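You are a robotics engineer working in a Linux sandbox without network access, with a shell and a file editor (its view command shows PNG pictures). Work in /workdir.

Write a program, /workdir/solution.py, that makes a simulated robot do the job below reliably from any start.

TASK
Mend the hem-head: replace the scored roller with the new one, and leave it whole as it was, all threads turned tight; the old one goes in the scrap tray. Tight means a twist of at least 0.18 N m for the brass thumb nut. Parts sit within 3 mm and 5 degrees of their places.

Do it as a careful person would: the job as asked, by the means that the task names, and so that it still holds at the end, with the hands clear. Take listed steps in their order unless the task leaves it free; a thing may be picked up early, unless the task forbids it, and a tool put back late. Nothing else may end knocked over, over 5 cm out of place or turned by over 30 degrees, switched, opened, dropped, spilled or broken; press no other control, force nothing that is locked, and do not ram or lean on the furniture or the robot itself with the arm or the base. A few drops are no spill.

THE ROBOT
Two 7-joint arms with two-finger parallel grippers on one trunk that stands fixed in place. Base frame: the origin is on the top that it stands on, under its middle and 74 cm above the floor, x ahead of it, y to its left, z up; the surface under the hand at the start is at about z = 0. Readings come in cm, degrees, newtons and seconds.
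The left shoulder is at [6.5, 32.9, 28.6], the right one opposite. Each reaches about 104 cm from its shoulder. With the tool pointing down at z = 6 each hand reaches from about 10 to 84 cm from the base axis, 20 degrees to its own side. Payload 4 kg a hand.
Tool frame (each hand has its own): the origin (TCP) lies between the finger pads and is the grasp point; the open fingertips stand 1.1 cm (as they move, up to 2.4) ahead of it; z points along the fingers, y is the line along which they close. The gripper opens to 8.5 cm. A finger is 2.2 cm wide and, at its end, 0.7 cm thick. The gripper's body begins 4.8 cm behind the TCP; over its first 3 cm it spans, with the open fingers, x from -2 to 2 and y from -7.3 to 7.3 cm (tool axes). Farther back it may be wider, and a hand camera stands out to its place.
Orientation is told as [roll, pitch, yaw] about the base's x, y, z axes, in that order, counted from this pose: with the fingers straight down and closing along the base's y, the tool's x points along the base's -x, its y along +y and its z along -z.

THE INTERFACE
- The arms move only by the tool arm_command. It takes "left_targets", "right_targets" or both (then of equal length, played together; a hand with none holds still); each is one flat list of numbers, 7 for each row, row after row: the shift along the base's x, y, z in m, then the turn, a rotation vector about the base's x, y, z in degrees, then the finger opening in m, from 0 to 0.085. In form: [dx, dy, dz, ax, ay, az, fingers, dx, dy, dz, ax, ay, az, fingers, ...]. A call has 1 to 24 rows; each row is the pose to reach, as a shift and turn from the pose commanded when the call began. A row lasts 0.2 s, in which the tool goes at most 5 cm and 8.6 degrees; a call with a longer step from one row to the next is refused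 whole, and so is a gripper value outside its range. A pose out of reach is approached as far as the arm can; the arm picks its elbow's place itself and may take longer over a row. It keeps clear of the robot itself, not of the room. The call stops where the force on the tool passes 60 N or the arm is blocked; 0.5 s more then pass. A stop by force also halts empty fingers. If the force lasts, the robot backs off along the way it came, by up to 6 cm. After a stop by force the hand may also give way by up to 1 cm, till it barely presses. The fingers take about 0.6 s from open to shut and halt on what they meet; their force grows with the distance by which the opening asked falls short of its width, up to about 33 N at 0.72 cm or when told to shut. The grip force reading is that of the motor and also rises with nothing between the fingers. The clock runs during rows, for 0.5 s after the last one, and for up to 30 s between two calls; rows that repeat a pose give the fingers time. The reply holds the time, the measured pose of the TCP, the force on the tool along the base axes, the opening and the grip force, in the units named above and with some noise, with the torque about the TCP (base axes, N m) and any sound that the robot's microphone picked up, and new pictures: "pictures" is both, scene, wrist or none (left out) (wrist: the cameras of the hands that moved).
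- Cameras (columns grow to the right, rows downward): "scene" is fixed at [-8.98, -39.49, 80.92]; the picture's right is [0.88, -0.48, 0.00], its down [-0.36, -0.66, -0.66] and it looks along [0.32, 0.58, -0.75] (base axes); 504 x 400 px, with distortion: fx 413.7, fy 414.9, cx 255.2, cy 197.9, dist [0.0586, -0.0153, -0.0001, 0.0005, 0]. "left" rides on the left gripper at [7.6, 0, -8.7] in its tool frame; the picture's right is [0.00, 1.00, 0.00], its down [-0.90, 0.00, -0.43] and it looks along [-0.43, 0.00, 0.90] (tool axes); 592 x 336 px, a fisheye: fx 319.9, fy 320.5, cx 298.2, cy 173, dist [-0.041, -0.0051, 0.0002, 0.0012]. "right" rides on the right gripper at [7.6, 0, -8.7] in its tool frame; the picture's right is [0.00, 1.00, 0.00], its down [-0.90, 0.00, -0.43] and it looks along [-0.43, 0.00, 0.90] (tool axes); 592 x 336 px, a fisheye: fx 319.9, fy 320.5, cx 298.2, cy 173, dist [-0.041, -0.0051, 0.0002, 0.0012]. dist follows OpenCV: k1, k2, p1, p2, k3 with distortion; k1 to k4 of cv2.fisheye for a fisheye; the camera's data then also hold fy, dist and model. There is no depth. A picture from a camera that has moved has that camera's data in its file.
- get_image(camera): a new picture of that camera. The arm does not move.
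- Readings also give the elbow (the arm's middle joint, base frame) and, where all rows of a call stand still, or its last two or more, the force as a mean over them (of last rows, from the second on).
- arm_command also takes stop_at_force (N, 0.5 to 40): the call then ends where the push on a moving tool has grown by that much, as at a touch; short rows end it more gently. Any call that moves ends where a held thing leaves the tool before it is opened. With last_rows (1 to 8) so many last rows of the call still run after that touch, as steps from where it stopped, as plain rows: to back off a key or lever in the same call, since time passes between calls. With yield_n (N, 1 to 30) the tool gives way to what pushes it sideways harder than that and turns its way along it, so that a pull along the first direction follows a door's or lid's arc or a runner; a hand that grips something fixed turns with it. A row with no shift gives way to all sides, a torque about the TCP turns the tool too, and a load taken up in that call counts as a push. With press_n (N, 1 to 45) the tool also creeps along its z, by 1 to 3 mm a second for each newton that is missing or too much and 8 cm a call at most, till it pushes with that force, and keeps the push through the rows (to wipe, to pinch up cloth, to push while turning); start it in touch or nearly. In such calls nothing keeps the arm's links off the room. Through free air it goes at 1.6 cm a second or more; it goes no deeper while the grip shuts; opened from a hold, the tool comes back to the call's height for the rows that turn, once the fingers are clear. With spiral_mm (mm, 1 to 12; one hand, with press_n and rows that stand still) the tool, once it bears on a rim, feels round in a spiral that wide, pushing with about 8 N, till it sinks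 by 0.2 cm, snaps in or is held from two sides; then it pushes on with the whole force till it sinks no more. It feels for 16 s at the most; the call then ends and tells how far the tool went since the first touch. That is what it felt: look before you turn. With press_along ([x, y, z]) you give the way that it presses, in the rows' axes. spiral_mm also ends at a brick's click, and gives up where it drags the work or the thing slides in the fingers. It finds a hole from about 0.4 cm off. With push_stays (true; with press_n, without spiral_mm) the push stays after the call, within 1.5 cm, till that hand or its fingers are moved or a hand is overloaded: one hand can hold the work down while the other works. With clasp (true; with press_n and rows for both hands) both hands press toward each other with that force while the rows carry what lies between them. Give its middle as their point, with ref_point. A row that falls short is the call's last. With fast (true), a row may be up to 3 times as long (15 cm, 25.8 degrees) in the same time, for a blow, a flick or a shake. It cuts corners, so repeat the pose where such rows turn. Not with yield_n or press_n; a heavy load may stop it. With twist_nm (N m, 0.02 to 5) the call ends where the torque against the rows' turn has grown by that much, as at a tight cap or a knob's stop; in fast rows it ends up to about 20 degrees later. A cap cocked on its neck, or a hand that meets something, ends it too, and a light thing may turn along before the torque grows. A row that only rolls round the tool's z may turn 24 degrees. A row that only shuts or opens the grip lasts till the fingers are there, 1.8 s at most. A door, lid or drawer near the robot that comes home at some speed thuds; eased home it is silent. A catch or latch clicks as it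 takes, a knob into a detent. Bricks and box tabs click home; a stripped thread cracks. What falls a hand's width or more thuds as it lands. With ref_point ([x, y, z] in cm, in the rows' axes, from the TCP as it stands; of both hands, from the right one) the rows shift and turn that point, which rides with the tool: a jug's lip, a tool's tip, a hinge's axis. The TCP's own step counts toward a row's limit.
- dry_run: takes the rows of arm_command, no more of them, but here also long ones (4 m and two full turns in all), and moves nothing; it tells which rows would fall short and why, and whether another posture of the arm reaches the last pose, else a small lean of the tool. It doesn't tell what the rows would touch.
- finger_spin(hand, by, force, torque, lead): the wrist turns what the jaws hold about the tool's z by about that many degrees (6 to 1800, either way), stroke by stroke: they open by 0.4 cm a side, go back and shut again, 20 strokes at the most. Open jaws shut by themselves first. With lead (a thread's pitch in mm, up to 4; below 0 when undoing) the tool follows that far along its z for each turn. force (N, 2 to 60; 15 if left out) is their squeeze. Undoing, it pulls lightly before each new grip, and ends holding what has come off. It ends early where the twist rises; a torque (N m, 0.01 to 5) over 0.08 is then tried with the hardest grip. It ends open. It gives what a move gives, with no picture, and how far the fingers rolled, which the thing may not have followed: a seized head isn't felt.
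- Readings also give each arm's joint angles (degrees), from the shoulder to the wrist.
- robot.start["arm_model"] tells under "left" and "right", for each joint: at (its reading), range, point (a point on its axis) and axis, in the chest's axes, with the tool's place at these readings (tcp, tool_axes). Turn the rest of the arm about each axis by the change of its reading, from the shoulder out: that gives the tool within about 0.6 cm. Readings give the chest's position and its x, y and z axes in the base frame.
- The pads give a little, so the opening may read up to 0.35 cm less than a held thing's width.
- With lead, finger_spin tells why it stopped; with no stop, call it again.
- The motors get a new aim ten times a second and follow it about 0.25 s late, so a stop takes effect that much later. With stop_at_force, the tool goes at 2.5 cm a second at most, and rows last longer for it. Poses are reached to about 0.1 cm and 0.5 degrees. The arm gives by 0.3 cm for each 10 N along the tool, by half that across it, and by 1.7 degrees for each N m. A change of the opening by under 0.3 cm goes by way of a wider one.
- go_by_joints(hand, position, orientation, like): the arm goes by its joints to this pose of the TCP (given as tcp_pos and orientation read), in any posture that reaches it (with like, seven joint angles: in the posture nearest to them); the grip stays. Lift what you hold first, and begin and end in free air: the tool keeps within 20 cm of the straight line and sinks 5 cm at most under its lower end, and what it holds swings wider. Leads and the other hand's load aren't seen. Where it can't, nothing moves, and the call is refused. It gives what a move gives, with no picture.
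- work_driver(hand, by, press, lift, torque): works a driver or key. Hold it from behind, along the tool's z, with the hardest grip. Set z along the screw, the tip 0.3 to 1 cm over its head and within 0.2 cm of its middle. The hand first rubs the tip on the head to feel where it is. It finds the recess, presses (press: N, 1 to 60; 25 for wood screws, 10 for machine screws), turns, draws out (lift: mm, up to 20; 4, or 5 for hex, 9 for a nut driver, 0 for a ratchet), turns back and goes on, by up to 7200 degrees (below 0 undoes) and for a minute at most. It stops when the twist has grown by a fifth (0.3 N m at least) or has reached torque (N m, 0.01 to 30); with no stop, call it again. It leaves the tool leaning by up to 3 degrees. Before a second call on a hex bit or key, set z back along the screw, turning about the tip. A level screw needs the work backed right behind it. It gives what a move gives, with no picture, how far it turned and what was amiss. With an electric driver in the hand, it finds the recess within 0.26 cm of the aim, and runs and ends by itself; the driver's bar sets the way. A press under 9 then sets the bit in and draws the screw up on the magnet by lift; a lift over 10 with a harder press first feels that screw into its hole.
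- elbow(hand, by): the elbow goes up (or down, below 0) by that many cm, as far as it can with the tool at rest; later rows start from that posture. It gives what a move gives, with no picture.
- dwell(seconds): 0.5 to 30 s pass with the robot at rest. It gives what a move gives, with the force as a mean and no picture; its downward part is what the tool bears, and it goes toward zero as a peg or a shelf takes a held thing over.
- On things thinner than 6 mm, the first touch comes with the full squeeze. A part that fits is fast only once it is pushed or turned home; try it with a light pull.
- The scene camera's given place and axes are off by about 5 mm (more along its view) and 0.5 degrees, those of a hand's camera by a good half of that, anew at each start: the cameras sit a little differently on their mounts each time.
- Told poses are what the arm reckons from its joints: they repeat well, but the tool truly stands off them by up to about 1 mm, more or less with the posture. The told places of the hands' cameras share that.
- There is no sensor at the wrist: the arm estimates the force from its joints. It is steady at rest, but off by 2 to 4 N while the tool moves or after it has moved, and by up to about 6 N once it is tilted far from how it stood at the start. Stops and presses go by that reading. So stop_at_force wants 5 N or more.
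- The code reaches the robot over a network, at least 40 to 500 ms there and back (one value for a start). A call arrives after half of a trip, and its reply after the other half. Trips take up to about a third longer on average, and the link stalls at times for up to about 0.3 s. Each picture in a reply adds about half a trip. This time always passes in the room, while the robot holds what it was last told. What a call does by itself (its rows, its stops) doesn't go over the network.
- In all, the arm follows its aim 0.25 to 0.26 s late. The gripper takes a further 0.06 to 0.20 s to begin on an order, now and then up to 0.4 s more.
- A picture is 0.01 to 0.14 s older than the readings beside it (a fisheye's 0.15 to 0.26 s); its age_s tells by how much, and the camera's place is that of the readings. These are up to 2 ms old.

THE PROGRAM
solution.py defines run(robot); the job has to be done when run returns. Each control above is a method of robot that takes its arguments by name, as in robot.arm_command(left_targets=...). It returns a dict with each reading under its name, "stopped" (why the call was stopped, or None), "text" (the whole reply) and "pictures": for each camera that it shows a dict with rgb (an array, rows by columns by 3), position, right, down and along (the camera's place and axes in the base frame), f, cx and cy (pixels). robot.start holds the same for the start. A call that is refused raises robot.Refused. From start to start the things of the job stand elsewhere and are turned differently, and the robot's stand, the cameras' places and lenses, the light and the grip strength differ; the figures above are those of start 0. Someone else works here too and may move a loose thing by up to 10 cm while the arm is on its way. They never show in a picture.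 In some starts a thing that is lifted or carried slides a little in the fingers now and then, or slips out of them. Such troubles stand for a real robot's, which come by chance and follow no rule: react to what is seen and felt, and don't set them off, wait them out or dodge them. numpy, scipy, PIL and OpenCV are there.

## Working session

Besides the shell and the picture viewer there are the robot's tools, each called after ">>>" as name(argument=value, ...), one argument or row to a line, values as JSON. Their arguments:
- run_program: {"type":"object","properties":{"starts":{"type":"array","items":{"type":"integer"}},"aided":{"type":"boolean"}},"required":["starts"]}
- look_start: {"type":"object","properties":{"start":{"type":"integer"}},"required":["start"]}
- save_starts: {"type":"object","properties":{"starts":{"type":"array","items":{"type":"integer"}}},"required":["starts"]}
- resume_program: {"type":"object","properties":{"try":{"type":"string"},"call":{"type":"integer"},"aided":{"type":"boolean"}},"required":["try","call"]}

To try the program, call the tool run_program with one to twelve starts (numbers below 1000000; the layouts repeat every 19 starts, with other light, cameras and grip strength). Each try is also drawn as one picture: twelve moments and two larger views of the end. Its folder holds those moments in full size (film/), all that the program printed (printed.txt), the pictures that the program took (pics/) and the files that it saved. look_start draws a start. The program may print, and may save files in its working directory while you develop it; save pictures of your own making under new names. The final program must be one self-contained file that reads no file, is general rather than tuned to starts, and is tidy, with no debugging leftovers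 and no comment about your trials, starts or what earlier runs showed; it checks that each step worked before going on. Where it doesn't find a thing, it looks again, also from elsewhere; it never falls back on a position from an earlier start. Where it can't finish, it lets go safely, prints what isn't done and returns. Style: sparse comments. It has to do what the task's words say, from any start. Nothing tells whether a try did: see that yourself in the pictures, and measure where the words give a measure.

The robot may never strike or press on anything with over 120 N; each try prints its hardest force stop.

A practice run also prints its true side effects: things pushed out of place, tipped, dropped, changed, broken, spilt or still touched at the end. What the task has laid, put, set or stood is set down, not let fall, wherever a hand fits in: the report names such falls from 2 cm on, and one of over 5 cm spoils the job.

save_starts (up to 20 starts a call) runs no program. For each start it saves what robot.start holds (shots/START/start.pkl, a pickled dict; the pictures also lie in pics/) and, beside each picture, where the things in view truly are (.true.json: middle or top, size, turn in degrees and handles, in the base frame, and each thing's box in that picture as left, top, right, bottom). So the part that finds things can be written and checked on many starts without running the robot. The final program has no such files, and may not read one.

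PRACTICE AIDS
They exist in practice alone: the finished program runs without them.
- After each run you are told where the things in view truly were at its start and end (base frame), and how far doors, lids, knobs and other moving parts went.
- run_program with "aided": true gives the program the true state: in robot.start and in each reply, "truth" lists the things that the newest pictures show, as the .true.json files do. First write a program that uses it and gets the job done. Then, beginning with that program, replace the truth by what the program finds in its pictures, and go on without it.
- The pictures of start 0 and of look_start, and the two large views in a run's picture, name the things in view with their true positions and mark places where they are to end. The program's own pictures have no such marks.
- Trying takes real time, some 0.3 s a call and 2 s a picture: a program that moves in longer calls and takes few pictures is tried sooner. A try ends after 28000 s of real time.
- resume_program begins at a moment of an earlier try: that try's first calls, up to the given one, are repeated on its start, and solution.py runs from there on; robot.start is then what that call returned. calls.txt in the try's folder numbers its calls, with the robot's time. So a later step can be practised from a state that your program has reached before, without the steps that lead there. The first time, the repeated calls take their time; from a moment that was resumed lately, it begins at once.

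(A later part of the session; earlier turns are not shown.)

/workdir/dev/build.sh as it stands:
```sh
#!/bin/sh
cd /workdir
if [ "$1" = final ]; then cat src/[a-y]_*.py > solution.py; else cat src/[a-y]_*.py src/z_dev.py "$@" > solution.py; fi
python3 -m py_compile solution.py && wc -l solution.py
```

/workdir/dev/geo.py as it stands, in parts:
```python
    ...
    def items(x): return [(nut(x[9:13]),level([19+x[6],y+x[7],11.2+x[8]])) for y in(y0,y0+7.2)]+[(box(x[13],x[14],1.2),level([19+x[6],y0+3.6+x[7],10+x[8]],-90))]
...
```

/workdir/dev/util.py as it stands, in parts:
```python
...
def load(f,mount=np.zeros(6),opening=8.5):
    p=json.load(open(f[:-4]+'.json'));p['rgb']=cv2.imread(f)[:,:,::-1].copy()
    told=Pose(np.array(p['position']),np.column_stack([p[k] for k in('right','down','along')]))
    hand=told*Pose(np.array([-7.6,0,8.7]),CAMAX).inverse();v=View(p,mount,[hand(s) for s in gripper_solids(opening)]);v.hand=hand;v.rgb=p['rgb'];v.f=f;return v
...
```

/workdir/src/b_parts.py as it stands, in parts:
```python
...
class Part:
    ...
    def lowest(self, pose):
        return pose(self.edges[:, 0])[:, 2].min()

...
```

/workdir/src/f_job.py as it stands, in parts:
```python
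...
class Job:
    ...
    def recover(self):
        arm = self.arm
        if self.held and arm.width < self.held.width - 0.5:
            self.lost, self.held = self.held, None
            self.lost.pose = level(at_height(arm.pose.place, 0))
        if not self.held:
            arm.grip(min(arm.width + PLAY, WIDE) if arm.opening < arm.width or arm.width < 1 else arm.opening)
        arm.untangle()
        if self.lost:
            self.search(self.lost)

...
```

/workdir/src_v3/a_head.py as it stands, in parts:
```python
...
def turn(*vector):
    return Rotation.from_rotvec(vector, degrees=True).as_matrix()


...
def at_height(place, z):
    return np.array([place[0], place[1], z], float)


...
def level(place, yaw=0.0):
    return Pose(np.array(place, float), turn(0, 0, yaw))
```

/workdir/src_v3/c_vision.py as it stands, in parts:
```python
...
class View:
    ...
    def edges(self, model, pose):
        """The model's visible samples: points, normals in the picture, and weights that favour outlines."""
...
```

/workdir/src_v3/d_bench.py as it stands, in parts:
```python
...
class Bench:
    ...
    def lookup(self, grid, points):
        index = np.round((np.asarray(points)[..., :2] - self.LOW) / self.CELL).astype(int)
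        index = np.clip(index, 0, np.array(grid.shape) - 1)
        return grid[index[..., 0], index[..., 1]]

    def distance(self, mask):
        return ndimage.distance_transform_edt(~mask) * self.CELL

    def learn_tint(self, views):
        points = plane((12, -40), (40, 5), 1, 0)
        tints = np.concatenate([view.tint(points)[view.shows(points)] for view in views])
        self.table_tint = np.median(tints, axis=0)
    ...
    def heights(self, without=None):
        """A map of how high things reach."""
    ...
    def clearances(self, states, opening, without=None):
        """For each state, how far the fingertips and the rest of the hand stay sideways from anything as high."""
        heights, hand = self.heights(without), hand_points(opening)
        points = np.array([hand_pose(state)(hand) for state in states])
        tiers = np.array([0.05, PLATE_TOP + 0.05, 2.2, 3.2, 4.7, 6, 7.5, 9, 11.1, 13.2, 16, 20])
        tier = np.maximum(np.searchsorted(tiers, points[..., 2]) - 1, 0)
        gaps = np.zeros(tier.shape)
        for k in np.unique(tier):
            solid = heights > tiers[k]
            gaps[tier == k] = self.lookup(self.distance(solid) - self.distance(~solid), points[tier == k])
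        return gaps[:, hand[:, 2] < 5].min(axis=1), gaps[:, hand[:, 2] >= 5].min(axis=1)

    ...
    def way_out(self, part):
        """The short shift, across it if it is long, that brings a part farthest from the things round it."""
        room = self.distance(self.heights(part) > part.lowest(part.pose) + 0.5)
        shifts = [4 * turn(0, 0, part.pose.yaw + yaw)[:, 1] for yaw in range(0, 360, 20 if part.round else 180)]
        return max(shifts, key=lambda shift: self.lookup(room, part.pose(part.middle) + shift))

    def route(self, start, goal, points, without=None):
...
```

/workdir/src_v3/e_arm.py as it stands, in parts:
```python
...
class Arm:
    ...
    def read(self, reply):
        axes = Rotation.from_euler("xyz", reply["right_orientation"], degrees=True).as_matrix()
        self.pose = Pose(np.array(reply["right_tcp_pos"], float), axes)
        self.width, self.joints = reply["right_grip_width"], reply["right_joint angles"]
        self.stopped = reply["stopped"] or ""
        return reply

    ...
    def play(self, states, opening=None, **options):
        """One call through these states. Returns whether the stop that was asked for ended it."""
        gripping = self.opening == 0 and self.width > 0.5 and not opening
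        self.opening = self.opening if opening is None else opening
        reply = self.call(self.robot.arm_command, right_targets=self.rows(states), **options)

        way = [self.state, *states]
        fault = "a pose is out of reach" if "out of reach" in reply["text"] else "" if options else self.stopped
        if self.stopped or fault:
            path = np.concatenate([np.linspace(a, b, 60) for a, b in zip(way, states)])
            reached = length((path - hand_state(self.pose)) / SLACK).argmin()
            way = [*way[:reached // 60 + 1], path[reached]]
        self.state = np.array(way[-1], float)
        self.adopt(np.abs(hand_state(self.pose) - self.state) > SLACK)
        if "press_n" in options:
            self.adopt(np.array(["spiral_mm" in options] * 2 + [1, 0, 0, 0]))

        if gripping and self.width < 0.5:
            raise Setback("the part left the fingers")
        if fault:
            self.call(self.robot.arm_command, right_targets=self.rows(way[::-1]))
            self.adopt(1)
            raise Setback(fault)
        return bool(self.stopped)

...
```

>>> run_program(
  starts=[101,102,34],
  aided=true,
)

```text
start 101: the program ran to its end; ended at 948 s after 503 calls; force stops 0; side effects: none; picture: runs/028_start101/film.png
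truly, at the start (base frame, cm): new roller middle [28.2, 1.8, 1.0], turned -43.0 degrees; bevelled pre-hem roller middle [19.0, 16.0, 9.0], turned -90.0 degrees; blue bearing bridge middle [19.0, 19.6, 10.6], turned -90.0 degrees; brass thumb nut middle [19.0, 16.0, 12.1], turned -90.0 degrees; brass thumb nut middle [19.0, 23.2, 12.1], turned -90.0 degrees; scored roller middle [19.0, 16.0, 5.9], turned -90.0 degrees; scrap tray top [11.0, -16.0, 0.4], turned -90.0 degrees; leaflet middle [44.3, 6.4, 13.3], turned -87.0 degrees; scrap tray middle [11.0, -16.0, 1.4], turned -90.0 degrees
truly, at the end (base frame, cm): new roller middle [19.0, 16.0, 5.9], turned 167.0 degrees; bevelled pre-hem roller middle [19.0, 16.0, 9.0], turned -80.0 degrees; blue bearing bridge middle [19.0, 19.6, 10.6], turned -91.0 degrees; brass thumb nut middle [19.0, 16.0, 12.1], turned -134.0 degrees; brass thumb nut middle [19.0, 23.2, 12.1], turned -133.0 degrees; scored roller middle [11.1, -16.0, 1.4], turned -79.0 degrees; scrap tray top [11.0, -16.0, 0.4], turned -90.0 degrees; leaflet middle [44.3, 6.4, 13.3], turned -87.0 degrees; scrap tray middle [11.0, -16.0, 1.4], turned -90.0 degrees
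Trying again: the part left the fingers.
calls 503 t 947.9 cpu 32

start 102: the program ran to its end; ended at 1106 s after 499 calls; force stops 0; side effects: none; picture: runs/028_start102/film.png
truly, at the start (base frame, cm): new roller middle [26.1, -3.0, 1.0], turned -168.0 degrees; bevelled pre-hem roller middle [19.0, 16.0, 9.0], turned -90.0 degrees; blue bearing bridge middle [19.0, 19.6, 10.6], turned -90.0 degrees; brass thumb nut middle [19.0, 16.0, 12.1], turned -90.0 degrees; brass thumb nut middle [19.0, 23.2, 12.1], turned -90.0 degrees; scored roller middle [19.0, 16.0, 5.9], turned -90.0 degrees; scrap tray top [11.0, -16.0, 0.4], turned -90.0 degrees; leaflet middle [45.7, 15.0, 13.3], turned -94.0 degrees; scrap tray middle [11.0, -16.0, 1.4], turned -90.0 degrees
truly, at the end (base frame, cm): new roller middle [19.0, 16.0, 5.9], turned 177.0 degrees; bevelled pre-hem roller middle [19.0, 16.0, 9.0], turned -96.0 degrees; blue bearing bridge middle [19.0, 19.6, 10.6], turned -90.0 degrees; brass thumb nut middle [19.0, 16.0, 12.1], turned -107.0 degrees; brass thumb nut middle [19.0, 23.2, 12.1], turned -132.0 degrees; scored roller middle [11.0, -15.8, 1.4], turned -80.0 degrees; scrap tray top [11.0, -16.0, 0.4], turned -90.0 degrees; leaflet middle [45.7, 15.0, 13.3], turned -94.0 degrees; scrap tray middle [11.0, -16.0, 1.4], turned -90.0 degrees
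Trying again: the part left the fingers.
calls 499 t 1105.8 cpu 23

start 34: the program ran to its end; ended at 980 s after 496 calls; force stops 0; side effects: none; picture: runs/028_start34/film.png
truly, at the start (base frame, cm): new roller middle [32.8, 5.3, 1.0], turned -79.0 degrees; bevelled pre-hem roller middle [19.0, 16.0, 9.0], turned -90.0 degrees; blue bearing bridge middle [19.0, 19.6, 10.6], turned -90.0 degrees; brass thumb nut middle [19.0, 16.0, 12.1], turned -90.0 degrees; brass thumb nut middle [19.0, 23.2, 12.1], turned -90.0 degrees; scored roller middle [19.0, 16.0, 5.9], turned -90.0 degrees; scrap tray top [11.0, -16.0, 0.4], turned -90.0 degrees; leaflet middle [49.3, 13.0, 13.3], turned -89.0 degrees
truly, at the end (base frame, cm): new roller middle [19.0, 16.0, 5.9], turned -4.0 degrees; bevelled pre-hem roller middle [19.0, 16.0, 9.0], turned -95.0 degrees; blue bearing bridge middle [19.0, 19.6, 10.6], turned -90.0 degrees; brass thumb nut middle [19.0, 16.0, 12.1], turned -153.0 degrees; brass thumb nut middle [19.0, 23.2, 12.1], turned -131.0 degrees; scored roller middle [10.9, -16.0, 1.4], turned -79.0 degrees; scrap tray top [11.0, -16.0, 0.4], turned -90.0 degrees; leaflet middle [49.3, 13.0, 13.3], turned -89.0 degrees; scrap tray middle [11.0, -16.0, 1.4], turned -90.0 degrees
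calls 496 t 980.2 cpu 23
```

```bash
cd /workdir && python3 - <<'E'
import pickle,numpy as np,json,glob,os
np.set_printoptions(precision=1,suppress=True)
ev=pickle.load(open('runs/026_start34/events.pkl','rb'))
for e in ev:
    if e[0]=='step' and e[1]==183:
        print({k:(v[0] if v else None) for k,v in e[3]['poses'].items()}); break
t={int(l.split()[0]):l.split()[1] for l in open('runs/027_start101/calls.txt')}
gi=[int(l.split()[0]) for l in open('runs/027_start101/calls.txt') if 'get_image' in l]
fs=sorted(glob.glob('runs/027_start101/pics/*_right.json'))[1:]
print(len(gi),len(fs))
for n,f in zip(gi,fs):
    j=json.load(open(f))
    if 170<n<400:
        R=np.column_stack([j['right'],j['down'],j['along']]); C=np.array([[0,-.9,-.43],[1,0,0],[0,-.43,.9]])
        T=R@C.T; tcp=np.array(j['position'])-T@[7.6,0,-8.7]
        print(n,t[n],os.path.basename(f)[:3],tcp,'back',-T[:,2]*10,'cam',np.array(j['position']))
E
```

```text
{'scrap tray': array([ 10.9, -16.1,   0. ]), 'scored roller': array([19. , 16. ,  4.9]), 'new roller': array([32.8,  5.3,  0. ]), 'spacer': array([19. , 16. ,  6.9]), 'bevelled roller': array([19. , 16. ,  8.1]), 'bridge': array([19. , 19.6, 10. ]), 'shaft nut': array([8.3, 7. , 1.8]), 'post nut': array([19. ,  2.1,  0. ])}
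88 88
172 336.7 207 [22.8 -0.1 20.1] back [-0.  0. 10.] cam [20.8  7.2 28.7]
175 341.0 210 [22.9 -0.1 20.1] back [ 0.1 -0.  10. ] cam [30.1  2.5 28.7]
178 345.3 213 [22.8 -0.2 20. ] back [ 0. -0. 10.] cam [26.1 -7.1 28.7]
181 354.2 217 [29.7  6.8 14.4] back [ 0. -0. 10.] cam [33. -0. 23.]
184 358.5 220 [29.8  6.9 18.3] back [-0.  0. 10.] cam [36.9  9.5 26.9]
187 362.8 223 [29.7  6.9 14.3] back [ 0.  0. 10.] cam [27.8 14.2 23. ]
201 387.1 238 [29.6  6.8 19.8] back [ 0.  0. 10.] cam [27.6 14.1 28.4]
204 391.4 241 [29.8  6.7 19.7] back [ 0.  0. 10.] cam [36.9  9.3 28.4]
207 395.7 245 [29.7  6.7 19.8] back [ 0. -0. 10.] cam [33.  -0.2 28.5]
210 404.6 248 [32.5  9.2 21.5] back [ 0. -0. 10.] cam [35.7  2.3 30.1]
213 408.9 251 [32.5  9.2 21.9] back [ 0.  0. 10.] cam [39.7 11.8 30.6]
216 413.2 254 [32.5  9.3 21.5] back [ 0. -0. 10.] cam [30.5 16.6 30.2]
221 423.7 260 [32.   9.7  2.4] back [-3.   4.   8.6] cam [25.4 18.4  6.1]
225 428.6 264 [32.4  9.3 21.6] back [ 0.  0. 10.] cam [30.5 16.7 30.2]
228 432.9 267 [32.4  9.2 22. ] back [ 0. -0. 10.] cam [39.6 11.8 30.6]
231 437.3 270 [32.5  9.2 21.6] back [ 0.  0. 10.] cam [35.7  2.3 30.2]
234 446.1 274 [32.5  9.1 21.5] back [ 0.  0. 10.] cam [35.7  2.3 30.2]
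237 450.4 277 [32.5  9.2 22. ] back [-0.  0. 10.] cam [39.6 11.9 30.6]
240 454.8 280 [32.4  9.3 21.6] back [ 0. -0. 10.] cam [30.5 16.6 30.3]
250 475.8 291 [32.4  9.3 21.2] back [ 0.  -0.1 10. ] cam [30.4 16.6 29.9]
253 480.1 294 [32.5  9.2 21.8] back [ 0.1  0.  10. ] cam [39.7 11.8 30.4]
257 485.5 298 [32.5  9.2 21.4] back [-0.  0. 10.] cam [35.7  2.3 30.1]
261 494.0 302 [29.2  8.1 18.4] back [-0.  0. 10.] cam [32.4  1.2 27.1]
264 498.3 306 [29.2  8.2 16.6] back [-0.  0. 10.] cam [36.3 10.8 25.3]
267 502.7 309 [29.2  8.3 12.8] back [ 0.  0. 10.] cam [27.3 15.6 21.4]
272 510.5 314 [29.1  8.6  2.7] back [-1.7  2.9  9.4] cam [24.1 17.4  8.3]
277 518.1 319 [ 37.5 -34.7   8.7] back [3.1 1.5 9.4] cam [ 46.6 -30.4  14.3]
285 527.3 328 [ 38.2 -34.4   5. ] back [3.1 1.4 9.4] cam [ 47.3 -30.2  10.6]
290 536.2 333 [19.  16.  10.3] back [-0.  0. 10.] cam [25.5 19.8 19. ]
296 544.9 339 [ 25.1 -11.9   8.2] back [ 0. -0. 10.] cam [ 32.6 -10.6  16.9]
298 546.0 341 [ 25.1 -11.9   8.2] back [ 0. -0. 10.] cam [ 32.6 -10.6  16.9]
305 554.0 349 [ 25.1 -12.    5. ] back [ 0. -0. 10.] cam [ 32.6 -10.7  13.7]
309 559.6 353 [19.  16.1  9.5] back [ 0.  0. 10.] cam [25.5 19.9 18.1]
315 568.8 359 [ 26.5 -18.3   8.5] back [ 0.  0. 10.] cam [ 27.2 -10.7  17.1]
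317 570.0 361 [ 26.5 -18.3   8.5] back [ 0.  0. 10.] cam [ 27.2 -10.7  17.1]
324 577.5 368 [ 26.5 -18.4   4.7] back [ 0.  0. 10.] cam [ 27.2 -10.8  13.4]
328 584.2 373 [18.9 16.   7.7] back [ 0.  0. 10.] cam [25.5 19.8 16.4]
334 594.3 379 [ 11.2 -15.6  11.7] back [0.6 2.1 9.7] cam [17.5 -9.  18.8]
341 602.9 386 [ 11.4 -15.    6.6] back [0.6 2.1 9.7] cam [17.7 -8.5 13.7]
346 610.9 391 [28.1  1.8  8.8] back [ 0.  0. 10.] cam [20.6  1.8 17.5]
351 615.5 397 [27.9  1.8  2.8] back [ 0.  0. 10.] cam [20.3  1.8 11.5]
355 623.2 401 [18.9 16.1 16.7] back [ 0.1  0.  10. ] cam [25.5 19.9 25.4]
362 633.2 408 [19.  16.  10.7] back [ 0.1  0.  10. ] cam [25.7 19.8 19.3]
366 638.3 412 [ 26.4 -18.4   8.6] back [ 0.1  0.  10. ] cam [ 28.4 -11.1  17.2]
371 642.6 417 [ 26.4 -18.4   2.5] back [-0. -0. 10.] cam [ 28.4 -11.1  11.2]
375 648.3 422 [19.  16.  16.4] back [ 0.  0. 10.] cam [25.5 19.9 25.1]
382 657.4 429 [18.9 16.1 11.6] back [ 0.1  0.1 10. ] cam [25.6 19.9 20.3]
387 663.2 434 [ 25.1 -12.    8.2] back [ 0.  0. 10.] cam [ 32.7 -11.9  16.9]
392 667.9 439 [ 25.2 -11.9   2.2] back [ 0.  0. 10.] cam [ 32.8 -11.9  10.8]
396 673.5 443 [19.  16.  16.1] back [-0. -0. 10.] cam [25.5 19.8 24.8]
```

```bash
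cd /workdir && python3 - <<'E'
from PIL import Image, ImageDraw
n=[207,223,238,254,260,264,280,291,309]
W=Image.new('RGB',(592*3,336*3))
for k,i in enumerate(n):
    im=Image.open(f'runs/027_start101/pics/{i}_right.png').convert('RGB'); ImageDraw.Draw(im).text((5,5),str(i),fill='red'); W.paste(im,(k%3*592,k//3*336))
W.save('/tmp/m.png')
E
sed -n 186,201p runs/027_start101/calls.txt | tr '\n' ';'; echo; sed -n 216,250p runs/027_start101/calls.txt | tr '\n' ';'
```

```text
186 362.8 s dwell;187 362.8 s get_image;188 366.5 s dry_run;189 368.9 s arm_command;190 370.3 s arm_command;191 371.6 s arm_command;192 372.6 s arm_command;193 372.7 s dry_run;194 375.7 s arm_command;195 377.0 s arm_command;196 379.2 s arm_command;197 382.6 s arm_command;198 383.3 s arm_command;199 386.0 s arm_command;200 387.0 s dwell;201 387.1 s get_image;
216 413.2 s get_image;217 418.1 s dry_run;218 421.1 s arm_command;219 422.6 s arm_command;220 423.7 s dwell;221 423.7 s get_image;222 424.5 s arm_command;223 427.3 s arm_command;224 428.6 s dwell;225 428.6 s get_image;226 431.9 s arm_command;227 432.9 s dwell;228 432.9 s get_image;229 436.2 s arm_command;230 437.2 s dwell;231 437.3 s get_image;232 445.0 s arm_command;233 446.1 s dwell;234 446.1 s get_image;235 449.3 s arm_command;236 450.4 s dwell;237 450.4 s get_image;238 453.7 s arm_command;239 454.7 s dwell;240 454.8 s get_image;241 459.3 s dry_run;242 462.2 s arm_command;243 463.6 s elbow;244 465.0 s arm_command;245 466.9 s arm_command;246 470.3 s arm_command;247 471.0 s arm_command;248 474.6 s arm_command;249 475.7 s dwell;250 475.8 s get_image;
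```

View /tmp/m.png

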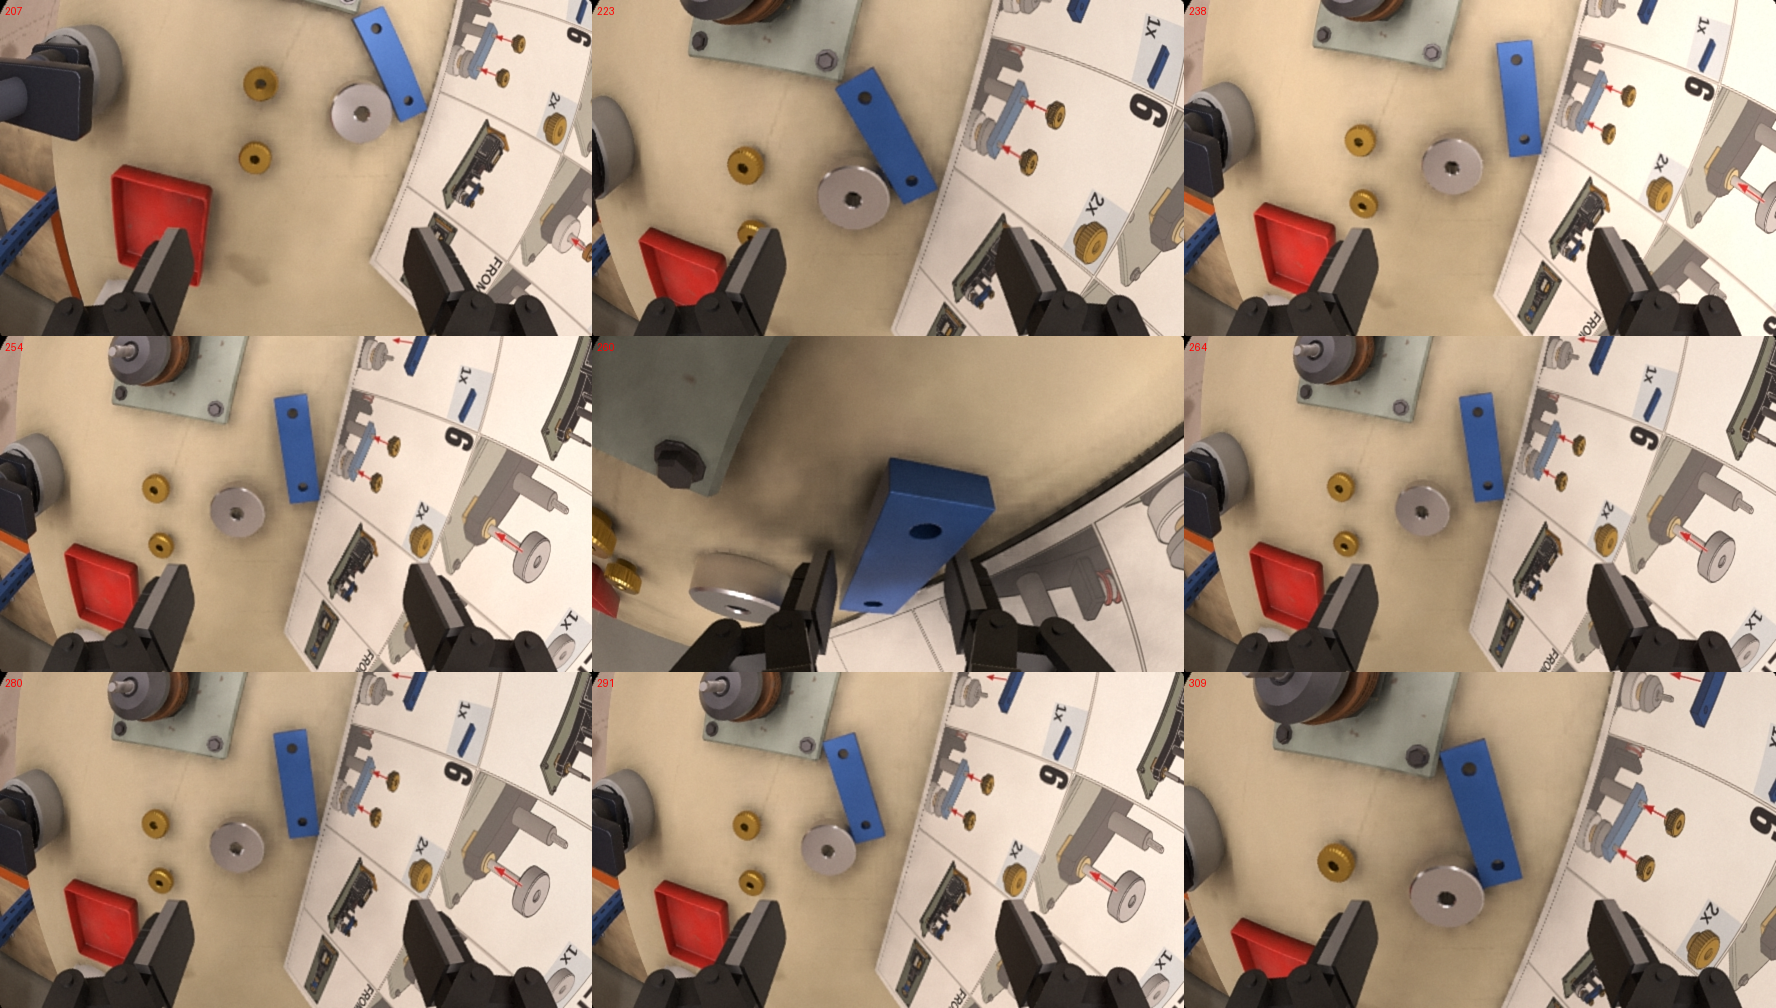

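```bash
cd /workdir && cat > dev/pp.py <<'E'
import sys,numpy as np,json,glob,os
np.set_printoptions(precision=1,suppress=True)
r,a,b=sys.argv[1],int(sys.argv[2]),int(sys.argv[3])
L=[l.split() for l in open(r+'/calls.txt')]
gi=[int(l[0]) for l in L if l[3]=='get_image']
fs=dict(zip(gi,sorted(glob.glob(r+'/pics/*_right.json'))[1:]))
for l in L:
    n=int(l[0])
    if not a<=n<=b: continue
    if n in fs:
        j=json.load(open(fs[n]))
        R=np.column_stack([j['right'],j['down'],j['along']]); C=np.array([[0,-.9,-.43],[1,0,0],[0,-.43,.9]])
        T=R@C.T; print('\n',n,l[1],'pic',os.path.basename(fs[n])[:3],np.array(j['position'])-T@[7.6,0,-8.7],end=' ')
    elif l[3]!='dwell': print(f'{n}{l[3][0]}@{l[1]}',end=' ')
E
python3 dev/pp.py runs/027_start102 165 290; echo; grep -n "== \|left the\|leaves" runs/028_start102/log.txt | cut -c1-150 | head -20
```

```text
 165 381.5 pic 205 [19.  19.7 12.5] 166a@383.8 167a@386.2 168d@386.7 169a@390.6 
 171 392.5 pic 211 [ 26.7 -15.9   8.6] 
 173 394.6 pic 213 [ 26.7 -15.9   8.6] 174a@396.4 175a@398.8 176a@401.0 177a@402.6 178a@403.8 
 180 405.7 pic 221 [ 26.6 -16.    4.8] 181a@409.5 182a@411.9 
 184 413.8 pic 225 [19.1 16.  10.3] 185a@416.1 186a@419.3 187d@419.9 188a@422.7 
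 190 424.5 pic 232 [15.6 -3.9  8.2] 
 192 426.7 pic 234 [15.6 -3.9  8.2] 193a@428.5 194a@430.9 195a@433.0 196a@434.3 197a@435.6 
 199 437.6 pic 241 [15.7 -3.9  4.9] 200a@440.7 201a@442.6 
 203 444.6 pic 246 [19.1 16.   9.4] 204a@446.1 205a@449.4 206a@451.4 207a@452.7 208a@456.4 
 210 458.3 pic 253 [18.9 16.  20. ] 211a@462.1 
 213 464.0 pic 256 [19.  16.  19.9] 214a@467.9 215e@470.0 
 217 471.9 pic 261 [19. 16. 20.] 218a@476.5 
 220 478.4 pic 264 [19.1 16.  16.3] 221a@482.2 
 223 484.1 pic 267 [19.1 16.  16.4] 224a@487.9 225e@489.8 
 227 491.6 pic 271 [19.  16.1 16.3] 228a@495.9 229a@497.9 
 231 499.8 pic 276 [19.1 16.   9.5] 232a@501.6 233a@505.3 234d@505.9 235a@509.1 
 237 510.9 pic 282 [ 22.1 -10.5   8.5] 
 239 513.1 pic 284 [ 22.1 -10.5   8.5] 240a@514.9 241a@517.2 242a@519.4 243a@521.0 244a@522.1 
 246 524.0 pic 292 [ 22.  -10.5   4.8] 247a@527.6 248a@529.9 
 250 531.9 pic 296 [19.1 16.   7.7] 251a@534.1 252a@538.6 253d@539.2 254a@542.7 
 256 544.6 pic 302 [ 11.1 -15.5  11.7] 257a@546.9 258a@549.6 259a@551.9 260a@553.5 261a@554.6 
 263 556.5 pic 310 [ 11.4 -14.9   6.6] 264d@557.4 265a@560.5 
 267 562.3 pic 314 [26.2 -2.9  8.8] 268d@563.4 269a@564.9 270a@567.3 
 272 569.2 pic 319 [26.2 -3.   2.8] 273a@571.4 274a@573.7 275a@575.3 276a@579.1 
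 278 581.0 pic 326 [21.7  8.6 20. ] 279a@584.8 
 281 586.7 pic 329 [21.8  8.7 20. ] 282a@590.6 
 284 592.5 pic 332 [21.7  8.7 20. ] 285a@601.4 
 287 603.3 pic 335 [26.3 -3.1 11.9] 288a@607.1 
 290 608.9 pic 338 [26.4 -3.  12. ] 
3:== survey call 2 t 7.7
27:== lay_aside post nut call 32 t 59.7
93:== lay_aside shaft nut call 96 t 219.0
159:== lay_aside bridge call 160 t 376.9
180:== lay_aside bevelled roller call 179 t 407.7
201:== lay_aside spacer call 198 t 439.0
222:== scrap scored roller call 217 t 469.8
242:== refit new roller call 234 t 502.6
266:== refit spacer call 254 t 535.3
280:    ! 265 stopped in row 10 (right hand): the held thing left the tool; the commanded pose is now the measured one
281:== recover call 265 t 553.2
283:== search spacer call 266 t 554.8
301:== refit spacer call 287 t 595.9
320:== refit bevelled roller call 303 t 624.8
344:== refit bridge call 323 t 655.7
368:== refit shaft nut call 343 t 688.1
392:== fasten shaft nut call 363 t 717.2
450:== refit post nut call 417 t 887.0
474:== fasten post nut call 437 t 914.6
532:== review scored roller call 491 t 1090.0
```

```bash
cd /workdir && cp solution.py /tmp/keep.py && cat > solution.py <<'E'
def run(robot):
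    print("\n".join(l[:200] for l in robot.start["text"].split("\n") if not l.startswith(("left", "chest"))))
    o = robot.get_image(camera="right")
    print([t for t in o["truth"] if "spacer" in t["name"]])
E
cp runs/027_start102/pics/246_right.png /tmp/a.png
```

```text
(no output)
```

>>> resume_program(
  try="027_start102",
  call=205,
  aided=true,
)

```text
start 102: the program ran to its end; ended at 450 s after 1 calls; force stops 0; side effects: none; picture: runs/029_start102/film.png
truly, at the start (base frame, cm): new roller middle [26.1, -3.0, 1.0], turned -168.0 degrees; bevelled pre-hem roller middle [19.0, 16.0, 9.0], turned -90.0 degrees; blue bearing bridge middle [19.0, 19.6, 10.6], turned -90.0 degrees; brass thumb nut middle [19.0, 16.0, 12.1], turned -90.0 degrees; brass thumb nut middle [19.0, 23.2, 12.1], turned -90.0 degrees; scored roller middle [19.0, 16.0, 5.9], turned -90.0 degrees; scrap tray top [11.0, -16.0, 0.4], turned -90.0 degrees; leaflet middle [45.7, 15.0, 13.3], turned -94.0 degrees; scrap tray middle [11.0, -16.0, 1.4], turned -90.0 degrees
truly, at the end (base frame, cm): new roller middle [26.1, -3.0, 1.0], turned -168.0 degrees; bronze spacer middle [19.0, 16.0, 7.5], turned -93.0 degrees; bevelled pre-hem roller middle [15.5, -3.9, 0.9], turned -80.0 degrees; blue bearing bridge middle [26.5, -15.9, 0.6], turned -155.0 degrees; brass thumb nut middle [25.5, 4.5, 0.9], turned -65.0 degrees; brass thumb nut middle [19.0, 2.0, 0.9], turned -109.0 degrees; scored roller middle [19.0, 16.0, 5.9], turned -90.0 degrees; scrap tray top [11.0, -16.0, 0.4], turned -90.0 degrees; leaflet middle [45.7, 15.0, 13.3], turned -94.0 degrees; scrap tray middle [11.0, -16.0, 1.4], turned -90.0 degrees
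time_s: 449.4
right_tcp_pos: [18.98, 15.96, 13.25]
right_orientation: [0.0, 0.1, -150.0]
right_ft_force: [-0.2, -0.7, -0.4]
right_wrist_torque: [0.4, 0.05, -0.11]
right_grip_width: 0.76
right_grip_force: 39.7
right_joint angles: [85.1, 36.8, 16.3, 89.4, -11.7, 55.4, -35.3]
right_elbow: [8.69, -7.8, 62.12]
right joints allow a turn about the tool's z of: [160.0, -270.0]
stopped in row 12 (right hand): the force on the tool changed by as much as was asked; the commanded pose now lies on the row's line, as far along as the tool got
[{'name': 'bronze spacer', 'centre': [19.0, 16.0, 7.5], 'size': [2.6, 2.5, 1.2], 'yaw': -93.0, 'tilt': 0, 'foot_top_z': [6.9, 8.1]}]
```

```bash
cd /workdir && python3 - <<'E'
def sub(f,*pairs):
    s=open(f).read()
    for a,b in pairs:
        assert s.count(a)==1,(f,a,s.count(a))
        s=s.replace(a,b)
    open(f,'w').write(s)
sub('src/d_bench.py',
('''        """The short shift, across it if it is long, that brings a part farthest from the things round it."""
        room = self.distance(self.heights(part) > part.lowest(part.pose) + 0.5)
        shifts = [4 * turn(0, 0, part.pose.yaw + yaw)[:, 1] for yaw in range(0, 360, 20 if part.round else 180)]
        return max(shifts, key=lambda shift: self.lookup(room, part.pose(part.middle) + shift))
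''','''        """The short shift, across it if it is on edge, that brings a part farthest from the things round it."""
        room = self.margin(self.heights(part) > part.lowest(part.pose) + 0.5)
        shifts = [4 * turn(0, 0, part.pose.yaw + yaw)[:, 1] for yaw in range(0, 360, 180 if part.on_edge else 15)]
        gaps = self.lookup(room, part.pose(part.edges[:, 0]) + np.array(shifts)[:, None])
        return shifts[np.argmax(gaps.min(axis=1) + gaps.mean(axis=1) / 2)]
'''),
('''        return ndimage.distance_transform_edt(~mask) * self.CELL
''','''        return ndimage.distance_transform_edt(~mask) * self.CELL

    def margin(self, mask):
        return self.distance(mask) - self.distance(~mask)
'''),
('''            solid = heights > tiers[k]
            gaps[tier == k] = self.lookup(self.distance(solid) - self.distance(~solid), points[tier == k])
''','''            gaps[tier == k] = self.lookup(self.margin(heights > tiers[k]), points[tier == k])
'''))
sub('src/e_arm.py',
('''        gripping = self.opening == 0 and self.width > 0.5 and not opening
''','''        gripped = 0 if self.opening or opening else self.width
'''),
('''        if gripping and self.width < 0.5:
''','''        if self.width < gripped - 1:
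'''))
sub('src/f_job.py',
('''level(at_height(arm.pose.place, 0))
''','''level(at_height(arm.pose.place, 0), arm.pose.yaw)
'''))
E
cat dev/drop.py dev/drop2.py; dev/build.sh dev/drop.py
```

```text
# dev only: lets parts fall at random
_rng = np.random.default_rng(); _drops = {}
_travel = Job.travel
def _drop_travel(s, goal, opening=None):
    p = s.held
    far = length((goal - s.arm.state)[:2]) > 6
    if p and far and s.grasp.tilt < 10 and sum(_drops.values()) < _MAXDROPS and _drops.get(p.name, 0) < 1 and _rng.random() < _CHANCE:
        _drops[p.name] = _drops.get(p.name, 0) + 1
        if _rng.random() < _FLIP and p.round:
            st = reaching(np.array([44, -28, _rng.uniform(4, 7)]), -232, _rng.uniform(75, 95))
            _travel(s, raised(st, 0)); _log('== DROP', p.name, st, 'call', _R.n, 't', 0)
            s.arm.grip(p.width + 1.2); s.arm.follow([raised(st, 6), np.r_[st[:2], 14, 0, 0, -230]]); s.arm.grip(0)
            raise Setback('dropped by the harness')
        way = s.route(goal, opening); way = way[:_rng.integers(1, len(way))]
        s.arm.follow(way[:-1] or way); st = way[-1]
        tipped = raised(st, 1.5) + np.r_[0, 0, 0, (_rng.uniform(10, 60) * turn(0, 0, st[5])[:, 1])[:2], 0] if _rng.random() < _TIPPED else st
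        _log('== DROP', p.name, tipped, 'call', _R.n, 't', 0)
        if tipped is not st: s.arm.follow([raised(s.arm.state, 1.5), tipped])
        s.arm.play(between(s.arm.state, tipped, 0.9), p.width + 1.2)
        s.arm.follow([raised(tipped, 2), raised(st, 3)]); s.arm.grip(0)
        raise Setback('dropped by the harness')
    return _travel(s, goal, opening)
Job.travel = _drop_travel
_CHANCE, _TIPPED, _MAXDROPS, _FLIP = 0.6, 0.4, 5, 0.15
# dev only: sets parts down leaning on the plate's edge
_rng = np.random.default_rng(); _drops = {}
_travel = Job.travel
def _drop_travel(s, goal, opening=None):
    p = s.held
    if p and length((goal - s.arm.state)[:2]) > 6 and s.grasp.tilt < 10 and p.name in _WHICH and p.name not in _drops:
        _drops[p.name] = 1
        off = _rng.uniform(0.4, 0.85) * p.width / 2
        side = _rng.integers(3)
        loc = [(-6.3 - off, _rng.uniform(-3, 3)), (_rng.uniform(-3, 6), 6.3 + off), (_rng.uniform(-3, 6), -6.3 - off)][side]
        yaw = [-180, -90, -90][side] if not p.round else [-180, -100, -100][side]
        st = s.holding_at(s.bench.head((*loc, 1.8)), yaw + _rng.uniform(-4, 4))
        _travel(s, st); _log('== DROP', p.name, st, 'call', _R.n, 't', 0)
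        s.arm.grip(min(p.width + 3, 8.5)); s.arm.follow([raised(st, 9)]); s.arm.grip(0)
        raise Setback('dropped by the harness')
    return _travel(s, goal, opening)
Job.travel = _drop_travel
_WHICH = ('bridge', 'bevelled roller', 'spacer', 'scored roller')
def _mend(self):
    self.attempt(self.survey)
    for part in [self.spacer, self.bevel, self.bridge, *self.nuts][::-1]:
        self.attempt(self.lay_aside, part)
    self.attempt(self.scrap, self.scored)
Job.mend = _mend
1463 solution.py
```

```bash
cd /workdir && sed -i 's/if self.width < gripped - 1:/if self.width < gripped - 1.2:/' src/e_arm.py && grep -n "gripped" src/e_arm.py && dev/build.sh dev/drop.py
```

```text
49:        gripped = 0 if self.opening or opening else self.width
64:        if self.width < gripped - 1.2:
1463 solution.py
```

>>> run_program(
  starts=[6,25,16,14,9,11,3,15],
  aided=true,
)

```text
start 6: the program ran to its end; ended at 1218 s after 659 calls; force stops 0; side effects: none; picture: runs/030_start6/film.png
truly, at the start (base frame, cm): new roller middle [28.2, 1.8, 1.0], turned -43.0 degrees; bevelled pre-hem roller middle [19.0, 16.0, 9.0], turned -90.0 degrees; blue bearing bridge middle [19.0, 19.6, 10.6], turned -90.0 degrees; brass thumb nut middle [19.0, 16.0, 12.1], turned -90.0 degrees; brass thumb nut middle [19.0, 23.2, 12.1], turned -90.0 degrees; scored roller middle [19.0, 16.0, 5.9], turned -90.0 degrees; scrap tray top [11.0, -16.0, 0.4], turned -90.0 degrees; leaflet middle [44.3, 6.4, 13.3], turned -87.0 degrees
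truly, at the end (base frame, cm): new roller middle [19.0, 16.0, 5.9], turned -100.0 degrees; bevelled pre-hem roller middle [19.0, 16.0, 9.0], turned -158.0 degrees; blue bearing bridge middle [19.1, 19.6, 10.6], turned -90.0 degrees; brass thumb nut middle [19.0, 16.0, 12.1], turned 20.0 degrees; brass thumb nut middle [19.0, 23.2, 12.1], turned -133.0 degrees; scored roller middle [11.0, -16.0, 1.4], turned -156.0 degrees; scrap tray top [11.0, -16.0, 0.4], turned -90.0 degrees; leaflet middle [44.3, 6.4, 13.3], turned -87.0 degrees; scrap tray middle [11.0, -16.0, 1.4], turned -90.0 degrees
Trying again: a pose is out of reach.
Trying again: dropped by the harness.
Trying again: dropped by the harness.
Trying again: dropped by the harness.
Trying again: dropped by the harness.
calls 659 t 1218.4 cpu 61

start 25: the program ran to its end; ended at 1880 s after 863 calls; force stops 0; side effects: none; picture: runs/030_start25/film.png
truly, at the start (base frame, cm): new roller middle [28.2, 1.8, 1.0], turned -43.0 degrees; bevelled pre-hem roller middle [19.0, 16.0, 9.0], turned -90.0 degrees; blue bearing bridge middle [19.0, 19.6, 10.6], turned -90.0 degrees; brass thumb nut middle [19.0, 16.0, 12.1], turned -90.0 degrees; brass thumb nut middle [19.0, 23.2, 12.1], turned -90.0 degrees; scored roller middle [19.0, 16.0, 5.9], turned -90.0 degrees; scrap tray top [11.0, -16.0, 0.4], turned -90.0 degrees; leaflet middle [44.3, 6.4, 13.3], turned -87.0 degrees
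truly, at the end (base frame, cm): new roller middle [19.0, 16.0, 5.9], turned -61.0 degrees; bevelled pre-hem roller middle [19.0, 16.0, 9.0], turned -54.0 degrees; blue bearing bridge middle [19.0, 19.6, 10.6], turned -90.0 degrees; brass thumb nut middle [19.0, 16.0, 12.1], turned -170.0 degrees; brass thumb nut middle [19.0, 23.2, 12.1], turned -169.0 degrees; scored roller middle [10.7, -15.9, 1.4], turned -80.0 degrees; scrap tray top [11.0, -16.0, 0.4], turned -90.0 degrees; leaflet middle [44.3, 6.4, 13.3], turned -88.0 degrees; scrap tray middle [11.0, -16.0, 1.4], turned -90.0 degrees
Trying again: dropped by the harness.
Trying again: dropped by the harness.
Trying again: the part left the fingers.
Trying again: dropped by the harness.
Trying again: the part left the fingers.
Trying again: the part left the fingers.
Trying again: dropped by the harness.
Trying again: dropped by the harness.
Trying again: the part left the fingers.
Trying again: the fingers do not get round the bridge.
calls 863 t 1879.8 cpu 156

start 16: the program ran to its end; ended at 367 s after 329 calls; force stops 0; side effects: none; picture: runs/030_start16/film.png
truly, at the start (base frame, cm): new roller middle [20.3, -4.1, 1.0], turned -143.0 degrees; bevelled pre-hem roller middle [19.0, 16.0, 9.0], turned -90.0 degrees; blue bearing bridge middle [19.0, 19.6, 10.6], turned -90.0 degrees; brass thumb nut middle [19.0, 16.0, 12.1], turned -90.0 degrees; brass thumb nut middle [19.0, 23.2, 12.1], turned -90.0 degrees; scored roller middle [19.0, 16.0, 5.9], turned -90.0 degrees; scrap tray top [11.0, -16.0, 0.4], turned -90.0 degrees; leaflet middle [41.7, 11.5, 13.3], turned -100.0 degrees
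truly, at the end (base frame, cm): new roller middle [20.3, -4.3, 1.0], turned -143.0 degrees; bevelled pre-hem roller middle [19.0, 16.0, 9.0], turned -90.0 degrees; blue bearing bridge middle [19.0, 19.6, 10.6], turned -90.0 degrees; brass thumb nut middle [19.0, 16.0, 12.1], turned -90.0 degrees; brass thumb nut middle [29.4, -4.5, 1.2], turned 78.0 degrees; scored roller middle [19.0, 16.0, 5.9], turned -90.0 degrees; scrap tray top [11.0, -16.0, 0.4], turned -90.0 degrees; leaflet middle [42.8, 11.5, 13.3], turned -97.0 degrees; scrap tray middle [11.0, -16.0, 1.4], turned -90.0 degrees
Trying again: dropped by the harness.
Trying again: a pose is out of reach.
Trying again: the post nut is not where it should be.
Trying again: the place for the post nut is out of reach.
Trying again: the place for the post nut is out of reach.
Trying again: the place for the post nut is out of reach.
Trying again: the place for the post nut is out of reach.
Trying again: the place for the post nut is out of reach.
Not done: the place for the post nut is out of reach.
calls 329 t 367.3 cpu 57

start 14: the program ran to its end; ended at 1290 s after 686 calls; force stops 0; side effects: none; picture: runs/030_start14/film.png
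truly, at the start (base frame, cm): new roller middle [6.4, 18.7, 1.0], turned -22.0 degrees; bevelled pre-hem roller middle [19.0, 16.0, 9.0], turned -90.0 degrees; blue bearing bridge middle [19.0, 19.6, 10.6], turned -90.0 degrees; brass thumb nut middle [19.0, 16.0, 12.1], turned -90.0 degrees; brass thumb nut middle [19.0, 23.2, 12.1], turned -90.0 degrees; scored roller middle [19.0, 16.0, 5.9], turned -90.0 degrees; scrap tray top [21.2, -11.6, 0.4], turned 153.0 degrees; leaflet middle [43.4, 22.4, 13.3], turned -90.0 degrees; scrap tray middle [21.2, -11.6, 1.4], turned 153.0 degrees
truly, at the end (base frame, cm): new roller middle [19.0, 16.0, 5.9], turned -22.0 degrees; bevelled pre-hem roller middle [19.0, 16.0, 9.0], turned -165.0 degrees; blue bearing bridge middle [19.0, 19.6, 10.6], turned -90.0 degrees; brass thumb nut middle [19.0, 16.0, 12.1], turned 159.0 degrees; brass thumb nut middle [19.0, 23.2, 12.1], turned 83.0 degrees; scored roller middle [21.4, -11.6, 1.4], turned -95.0 degrees; scrap tray top [21.2, -11.7, 0.4], turned 153.0 degrees; scrap tray middle [21.2, -11.7, 1.4], turned 153.0 degrees; leaflet middle [43.4, 22.4, 13.3], turned -90.0 degrees
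Trying again: dropped by the harness.
Trying again: stopped in row 8 (right hand): the arm was blocked (hand on something outside); the commanded pose is now the measured one.
Trying again: dropped by the harness.
Trying again: dropped by the harness.
Trying again: the new roller is not where it should be.
calls 686 t 1290.0 cpu 104

start 9: the program ran to its end; ended at 1160 s after 561 calls; force stops 0; side effects: none; picture: runs/030_start9/film.png
truly, at the start (base frame, cm): new roller middle [19.1, 1.3, 1.0], turned 78.0 degrees; bevelled pre-hem roller middle [19.0, 16.0, 9.0], turned -90.0 degrees; blue bearing bridge middle [19.0, 19.6, 10.6], turned -90.0 degrees; brass thumb nut middle [19.0, 16.0, 12.1], turned -90.0 degrees; brass thumb nut middle [19.0, 23.2, 12.1], turned -90.0 degrees; scored roller middle [19.0, 16.0, 5.9], turned -90.0 degrees; scrap tray top [11.0, -16.0, 0.4], turned -90.0 degrees; leaflet middle [42.3, 25.7, 13.3], turned -96.0 degrees; scrap tray middle [11.0, -16.0, 1.4], turned -90.0 degrees
truly, at the end (base frame, cm): new roller middle [19.0, 16.0, 5.9], turned 35.0 degrees; bronze spacer middle [18.3, 11.9, 1.8], turned -83.0 degrees; bevelled pre-hem roller middle [23.6, -12.4, 0.9], turned -89.0 degrees; blue bearing bridge middle [46.1, -17.0, 0.6], turned -35.0 degrees; brass thumb nut middle [32.1, -7.9, 0.9], turned -108.0 degrees; brass thumb nut middle [25.5, -4.5, 0.9], turned -141.0 degrees; scored roller middle [11.0, -15.9, 1.4], turned -84.0 degrees; scrap tray top [11.0, -16.0, 0.4], turned -90.0 degrees; scrap tray middle [11.0, -16.0, 1.4], turned -90.0 degrees; leaflet middle [43.5, 25.8, 13.3], turned -93.0 degrees
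Trying again: dropped by the harness.
Trying again: dropped by the harness.
Trying again: the part left the fingers.
Trying again: dropped by the harness.
Trying again: the spacer is not where it should be.
Trying again: the spacer is not where it should be.
Trying again: the spacer is not where it should be.
Trying again: the spacer is not where it should be.
Trying again: the spacer is not where it should be.
Trying again: the spacer is not where it should be.
Trying again: the spacer is not where it should be.
Not done: the spacer is not where it should be.
calls 561 t 1159.6 cpu 113

start 11: the program ran to its end; ended at 1463 s after 779 calls; force stops 0; side effects: none; picture: runs/030_start11/film.png
truly, at the start (base frame, cm): new roller middle [28.5, 15.9, 1.0], turned -180.0 degrees; bevelled pre-hem roller middle [19.0, 6.0, 9.0], turned -90.0 degrees; blue bearing bridge middle [19.0, 9.6, 10.6], turned -90.0 degrees; brass thumb nut middle [19.0, 6.0, 12.1], turned -90.0 degrees; brass thumb nut middle [19.0, 13.2, 12.1], turned -90.0 degrees; scored roller middle [19.0, 6.0, 5.9], turned -90.0 degrees; scrap tray top [21.3, -15.7, 0.4], turned -7.0 degrees; leaflet middle [46.5, 11.5, 13.3], turned -96.0 degrees; scrap tray middle [21.3, -15.7, 1.4], turned -7.0 degrees
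truly, at the end (base frame, cm): new roller middle [19.0, 6.0, 5.9], turned -179.0 degrees; bevelled pre-hem roller middle [19.0, 6.0, 9.0], turned -95.0 degrees; blue bearing bridge middle [32.1, -18.8, 1.5], turned -50.0 degrees; brass thumb nut middle [32.5, -23.0, 0.9], turned -108.0 degrees; brass thumb nut middle [25.6, -5.5, 0.9], turned -160.0 degrees; scored roller middle [18.5, -18.9, 1.4], turned -42.0 degrees; scrap tray top [18.5, -19.2, 0.4], turned -29.0 degrees; leaflet middle [46.9, 11.7, 13.3], turned -96.0 degrees; scrap tray middle [18.5, -19.2, 1.4], turned -29.0 degrees
Trying again: dropped by the harness.
Trying again: a pose is out of reach.
Trying again: dropped by the harness.
Trying again: the fingers do not get round the spacer.
Trying again: dropped by the harness.
Trying again: the fingers did not close on the bridge.
Trying again: the fingers did not close on the bridge.
Trying again: the fingers did not close on the bridge.
Trying again: the fingers did not close on the bridge.
Trying again: the fingers do not get round the bridge.
Trying again: the bridge is not where it should be.
Trying again: the fingers do not get round the bridge.
Not done: the fingers did not close on the bridge.
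calls 779 t 1462.9 cpu 168

start 3: the program ran to its end; ended at 1484 s after 693 calls; force stops 0; side effects: none; picture: runs/030_start3/film.png
truly, at the start (base frame, cm): new roller middle [29.6, -2.8, 1.0], turned -148.0 degrees; bevelled pre-hem roller middle [19.0, 16.0, 9.0], turned -90.0 degrees; blue bearing bridge middle [19.0, 19.6, 10.6], turned -90.0 degrees; brass thumb nut middle [19.0, 16.0, 12.1], turned -90.0 degrees; brass thumb nut middle [19.0, 23.2, 12.1], turned -90.0 degrees; scored roller middle [19.0, 16.0, 5.9], turned -90.0 degrees; scrap tray top [11.0, -16.0, 0.4], turned -90.0 degrees; leaflet middle [51.6, 9.9, 13.3], turned -91.0 degrees; scrap tray middle [11.0, -16.0, 1.4], turned -90.0 degrees
truly, at the end (base frame, cm): new roller middle [19.0, 16.0, 5.9], turned -153.0 degrees; bevelled pre-hem roller middle [19.0, 16.0, 9.0], turned -110.0 degrees; blue bearing bridge middle [19.0, 19.5, 10.6], turned -90.0 degrees; brass thumb nut middle [19.0, 16.0, 12.1], turned -133.0 degrees; brass thumb nut middle [19.0, 23.2, 12.1], turned -33.0 degrees; scored roller middle [11.0, -15.9, 1.4], turned -80.0 degrees; scrap tray top [11.0, -16.0, 0.4], turned -90.0 degrees; leaflet middle [51.6, 9.9, 13.3], turned -91.0 degrees; scrap tray middle [11.0, -16.0, 1.4], turned -90.0 degrees
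Trying again: dropped by the harness.
Trying again: a pose is out of reach.
Trying again: the post nut is not where it should be.
Trying again: dropped by the harness.
Trying again: a pose is out of reach.
Trying again: dropped by the harness.
Trying again: dropped by the harness.
Trying again: the spacer is not where it should be.
calls 693 t 1483.4 cpu 84

start 15: the program ran to its end; ended at 1401 s after 721 calls; force stops 0; side effects: none; picture: runs/030_start15/film.png
truly, at the start (base frame, cm): new roller middle [32.8, 5.3, 1.0], turned -79.0 degrees; bevelled pre-hem roller middle [19.0, 16.0, 9.0], turned -90.0 degrees; blue bearing bridge middle [19.0, 19.6, 10.6], turned -90.0 degrees; brass thumb nut middle [19.0, 16.0, 12.1], turned -90.0 degrees; brass thumb nut middle [19.0, 23.2, 12.1], turned -90.0 degrees; scored roller middle [19.0, 16.0, 5.9], turned -90.0 degrees; scrap tray top [11.0, -16.0, 0.4], turned -90.0 degrees; leaflet middle [49.3, 13.1, 13.3], turned -89.0 degrees
truly, at the end (base frame, cm): new roller middle [19.0, 16.0, 5.9], turned -2.0 degrees; bevelled pre-hem roller middle [19.0, 16.0, 9.0], turned -171.0 degrees; blue bearing bridge middle [19.0, 19.6, 10.6], turned -90.0 degrees; brass thumb nut middle [19.0, 23.2, 12.1], turned -133.0 degrees; brass thumb nut middle [19.0, 16.0, 12.1], turned 132.0 degrees; scored roller middle [11.0, -15.8, 1.4], turned -80.0 degrees; scrap tray top [11.0, -16.0, 0.4], turned -90.0 degrees; leaflet middle [49.3, 13.1, 13.3], turned -89.0 degrees; scrap tray middle [11.0, -16.0, 1.4], turned -90.0 degrees
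Trying again: dropped by the harness.
Trying again: the part left the fingers.
Trying again: the part left the fingers.
Trying again: dropped by the harness.
Trying again: dropped by the harness.
Trying again: dropped by the harness.
Trying again: dropped by the harness.
calls 721 t 1400.9 cpu 137
```

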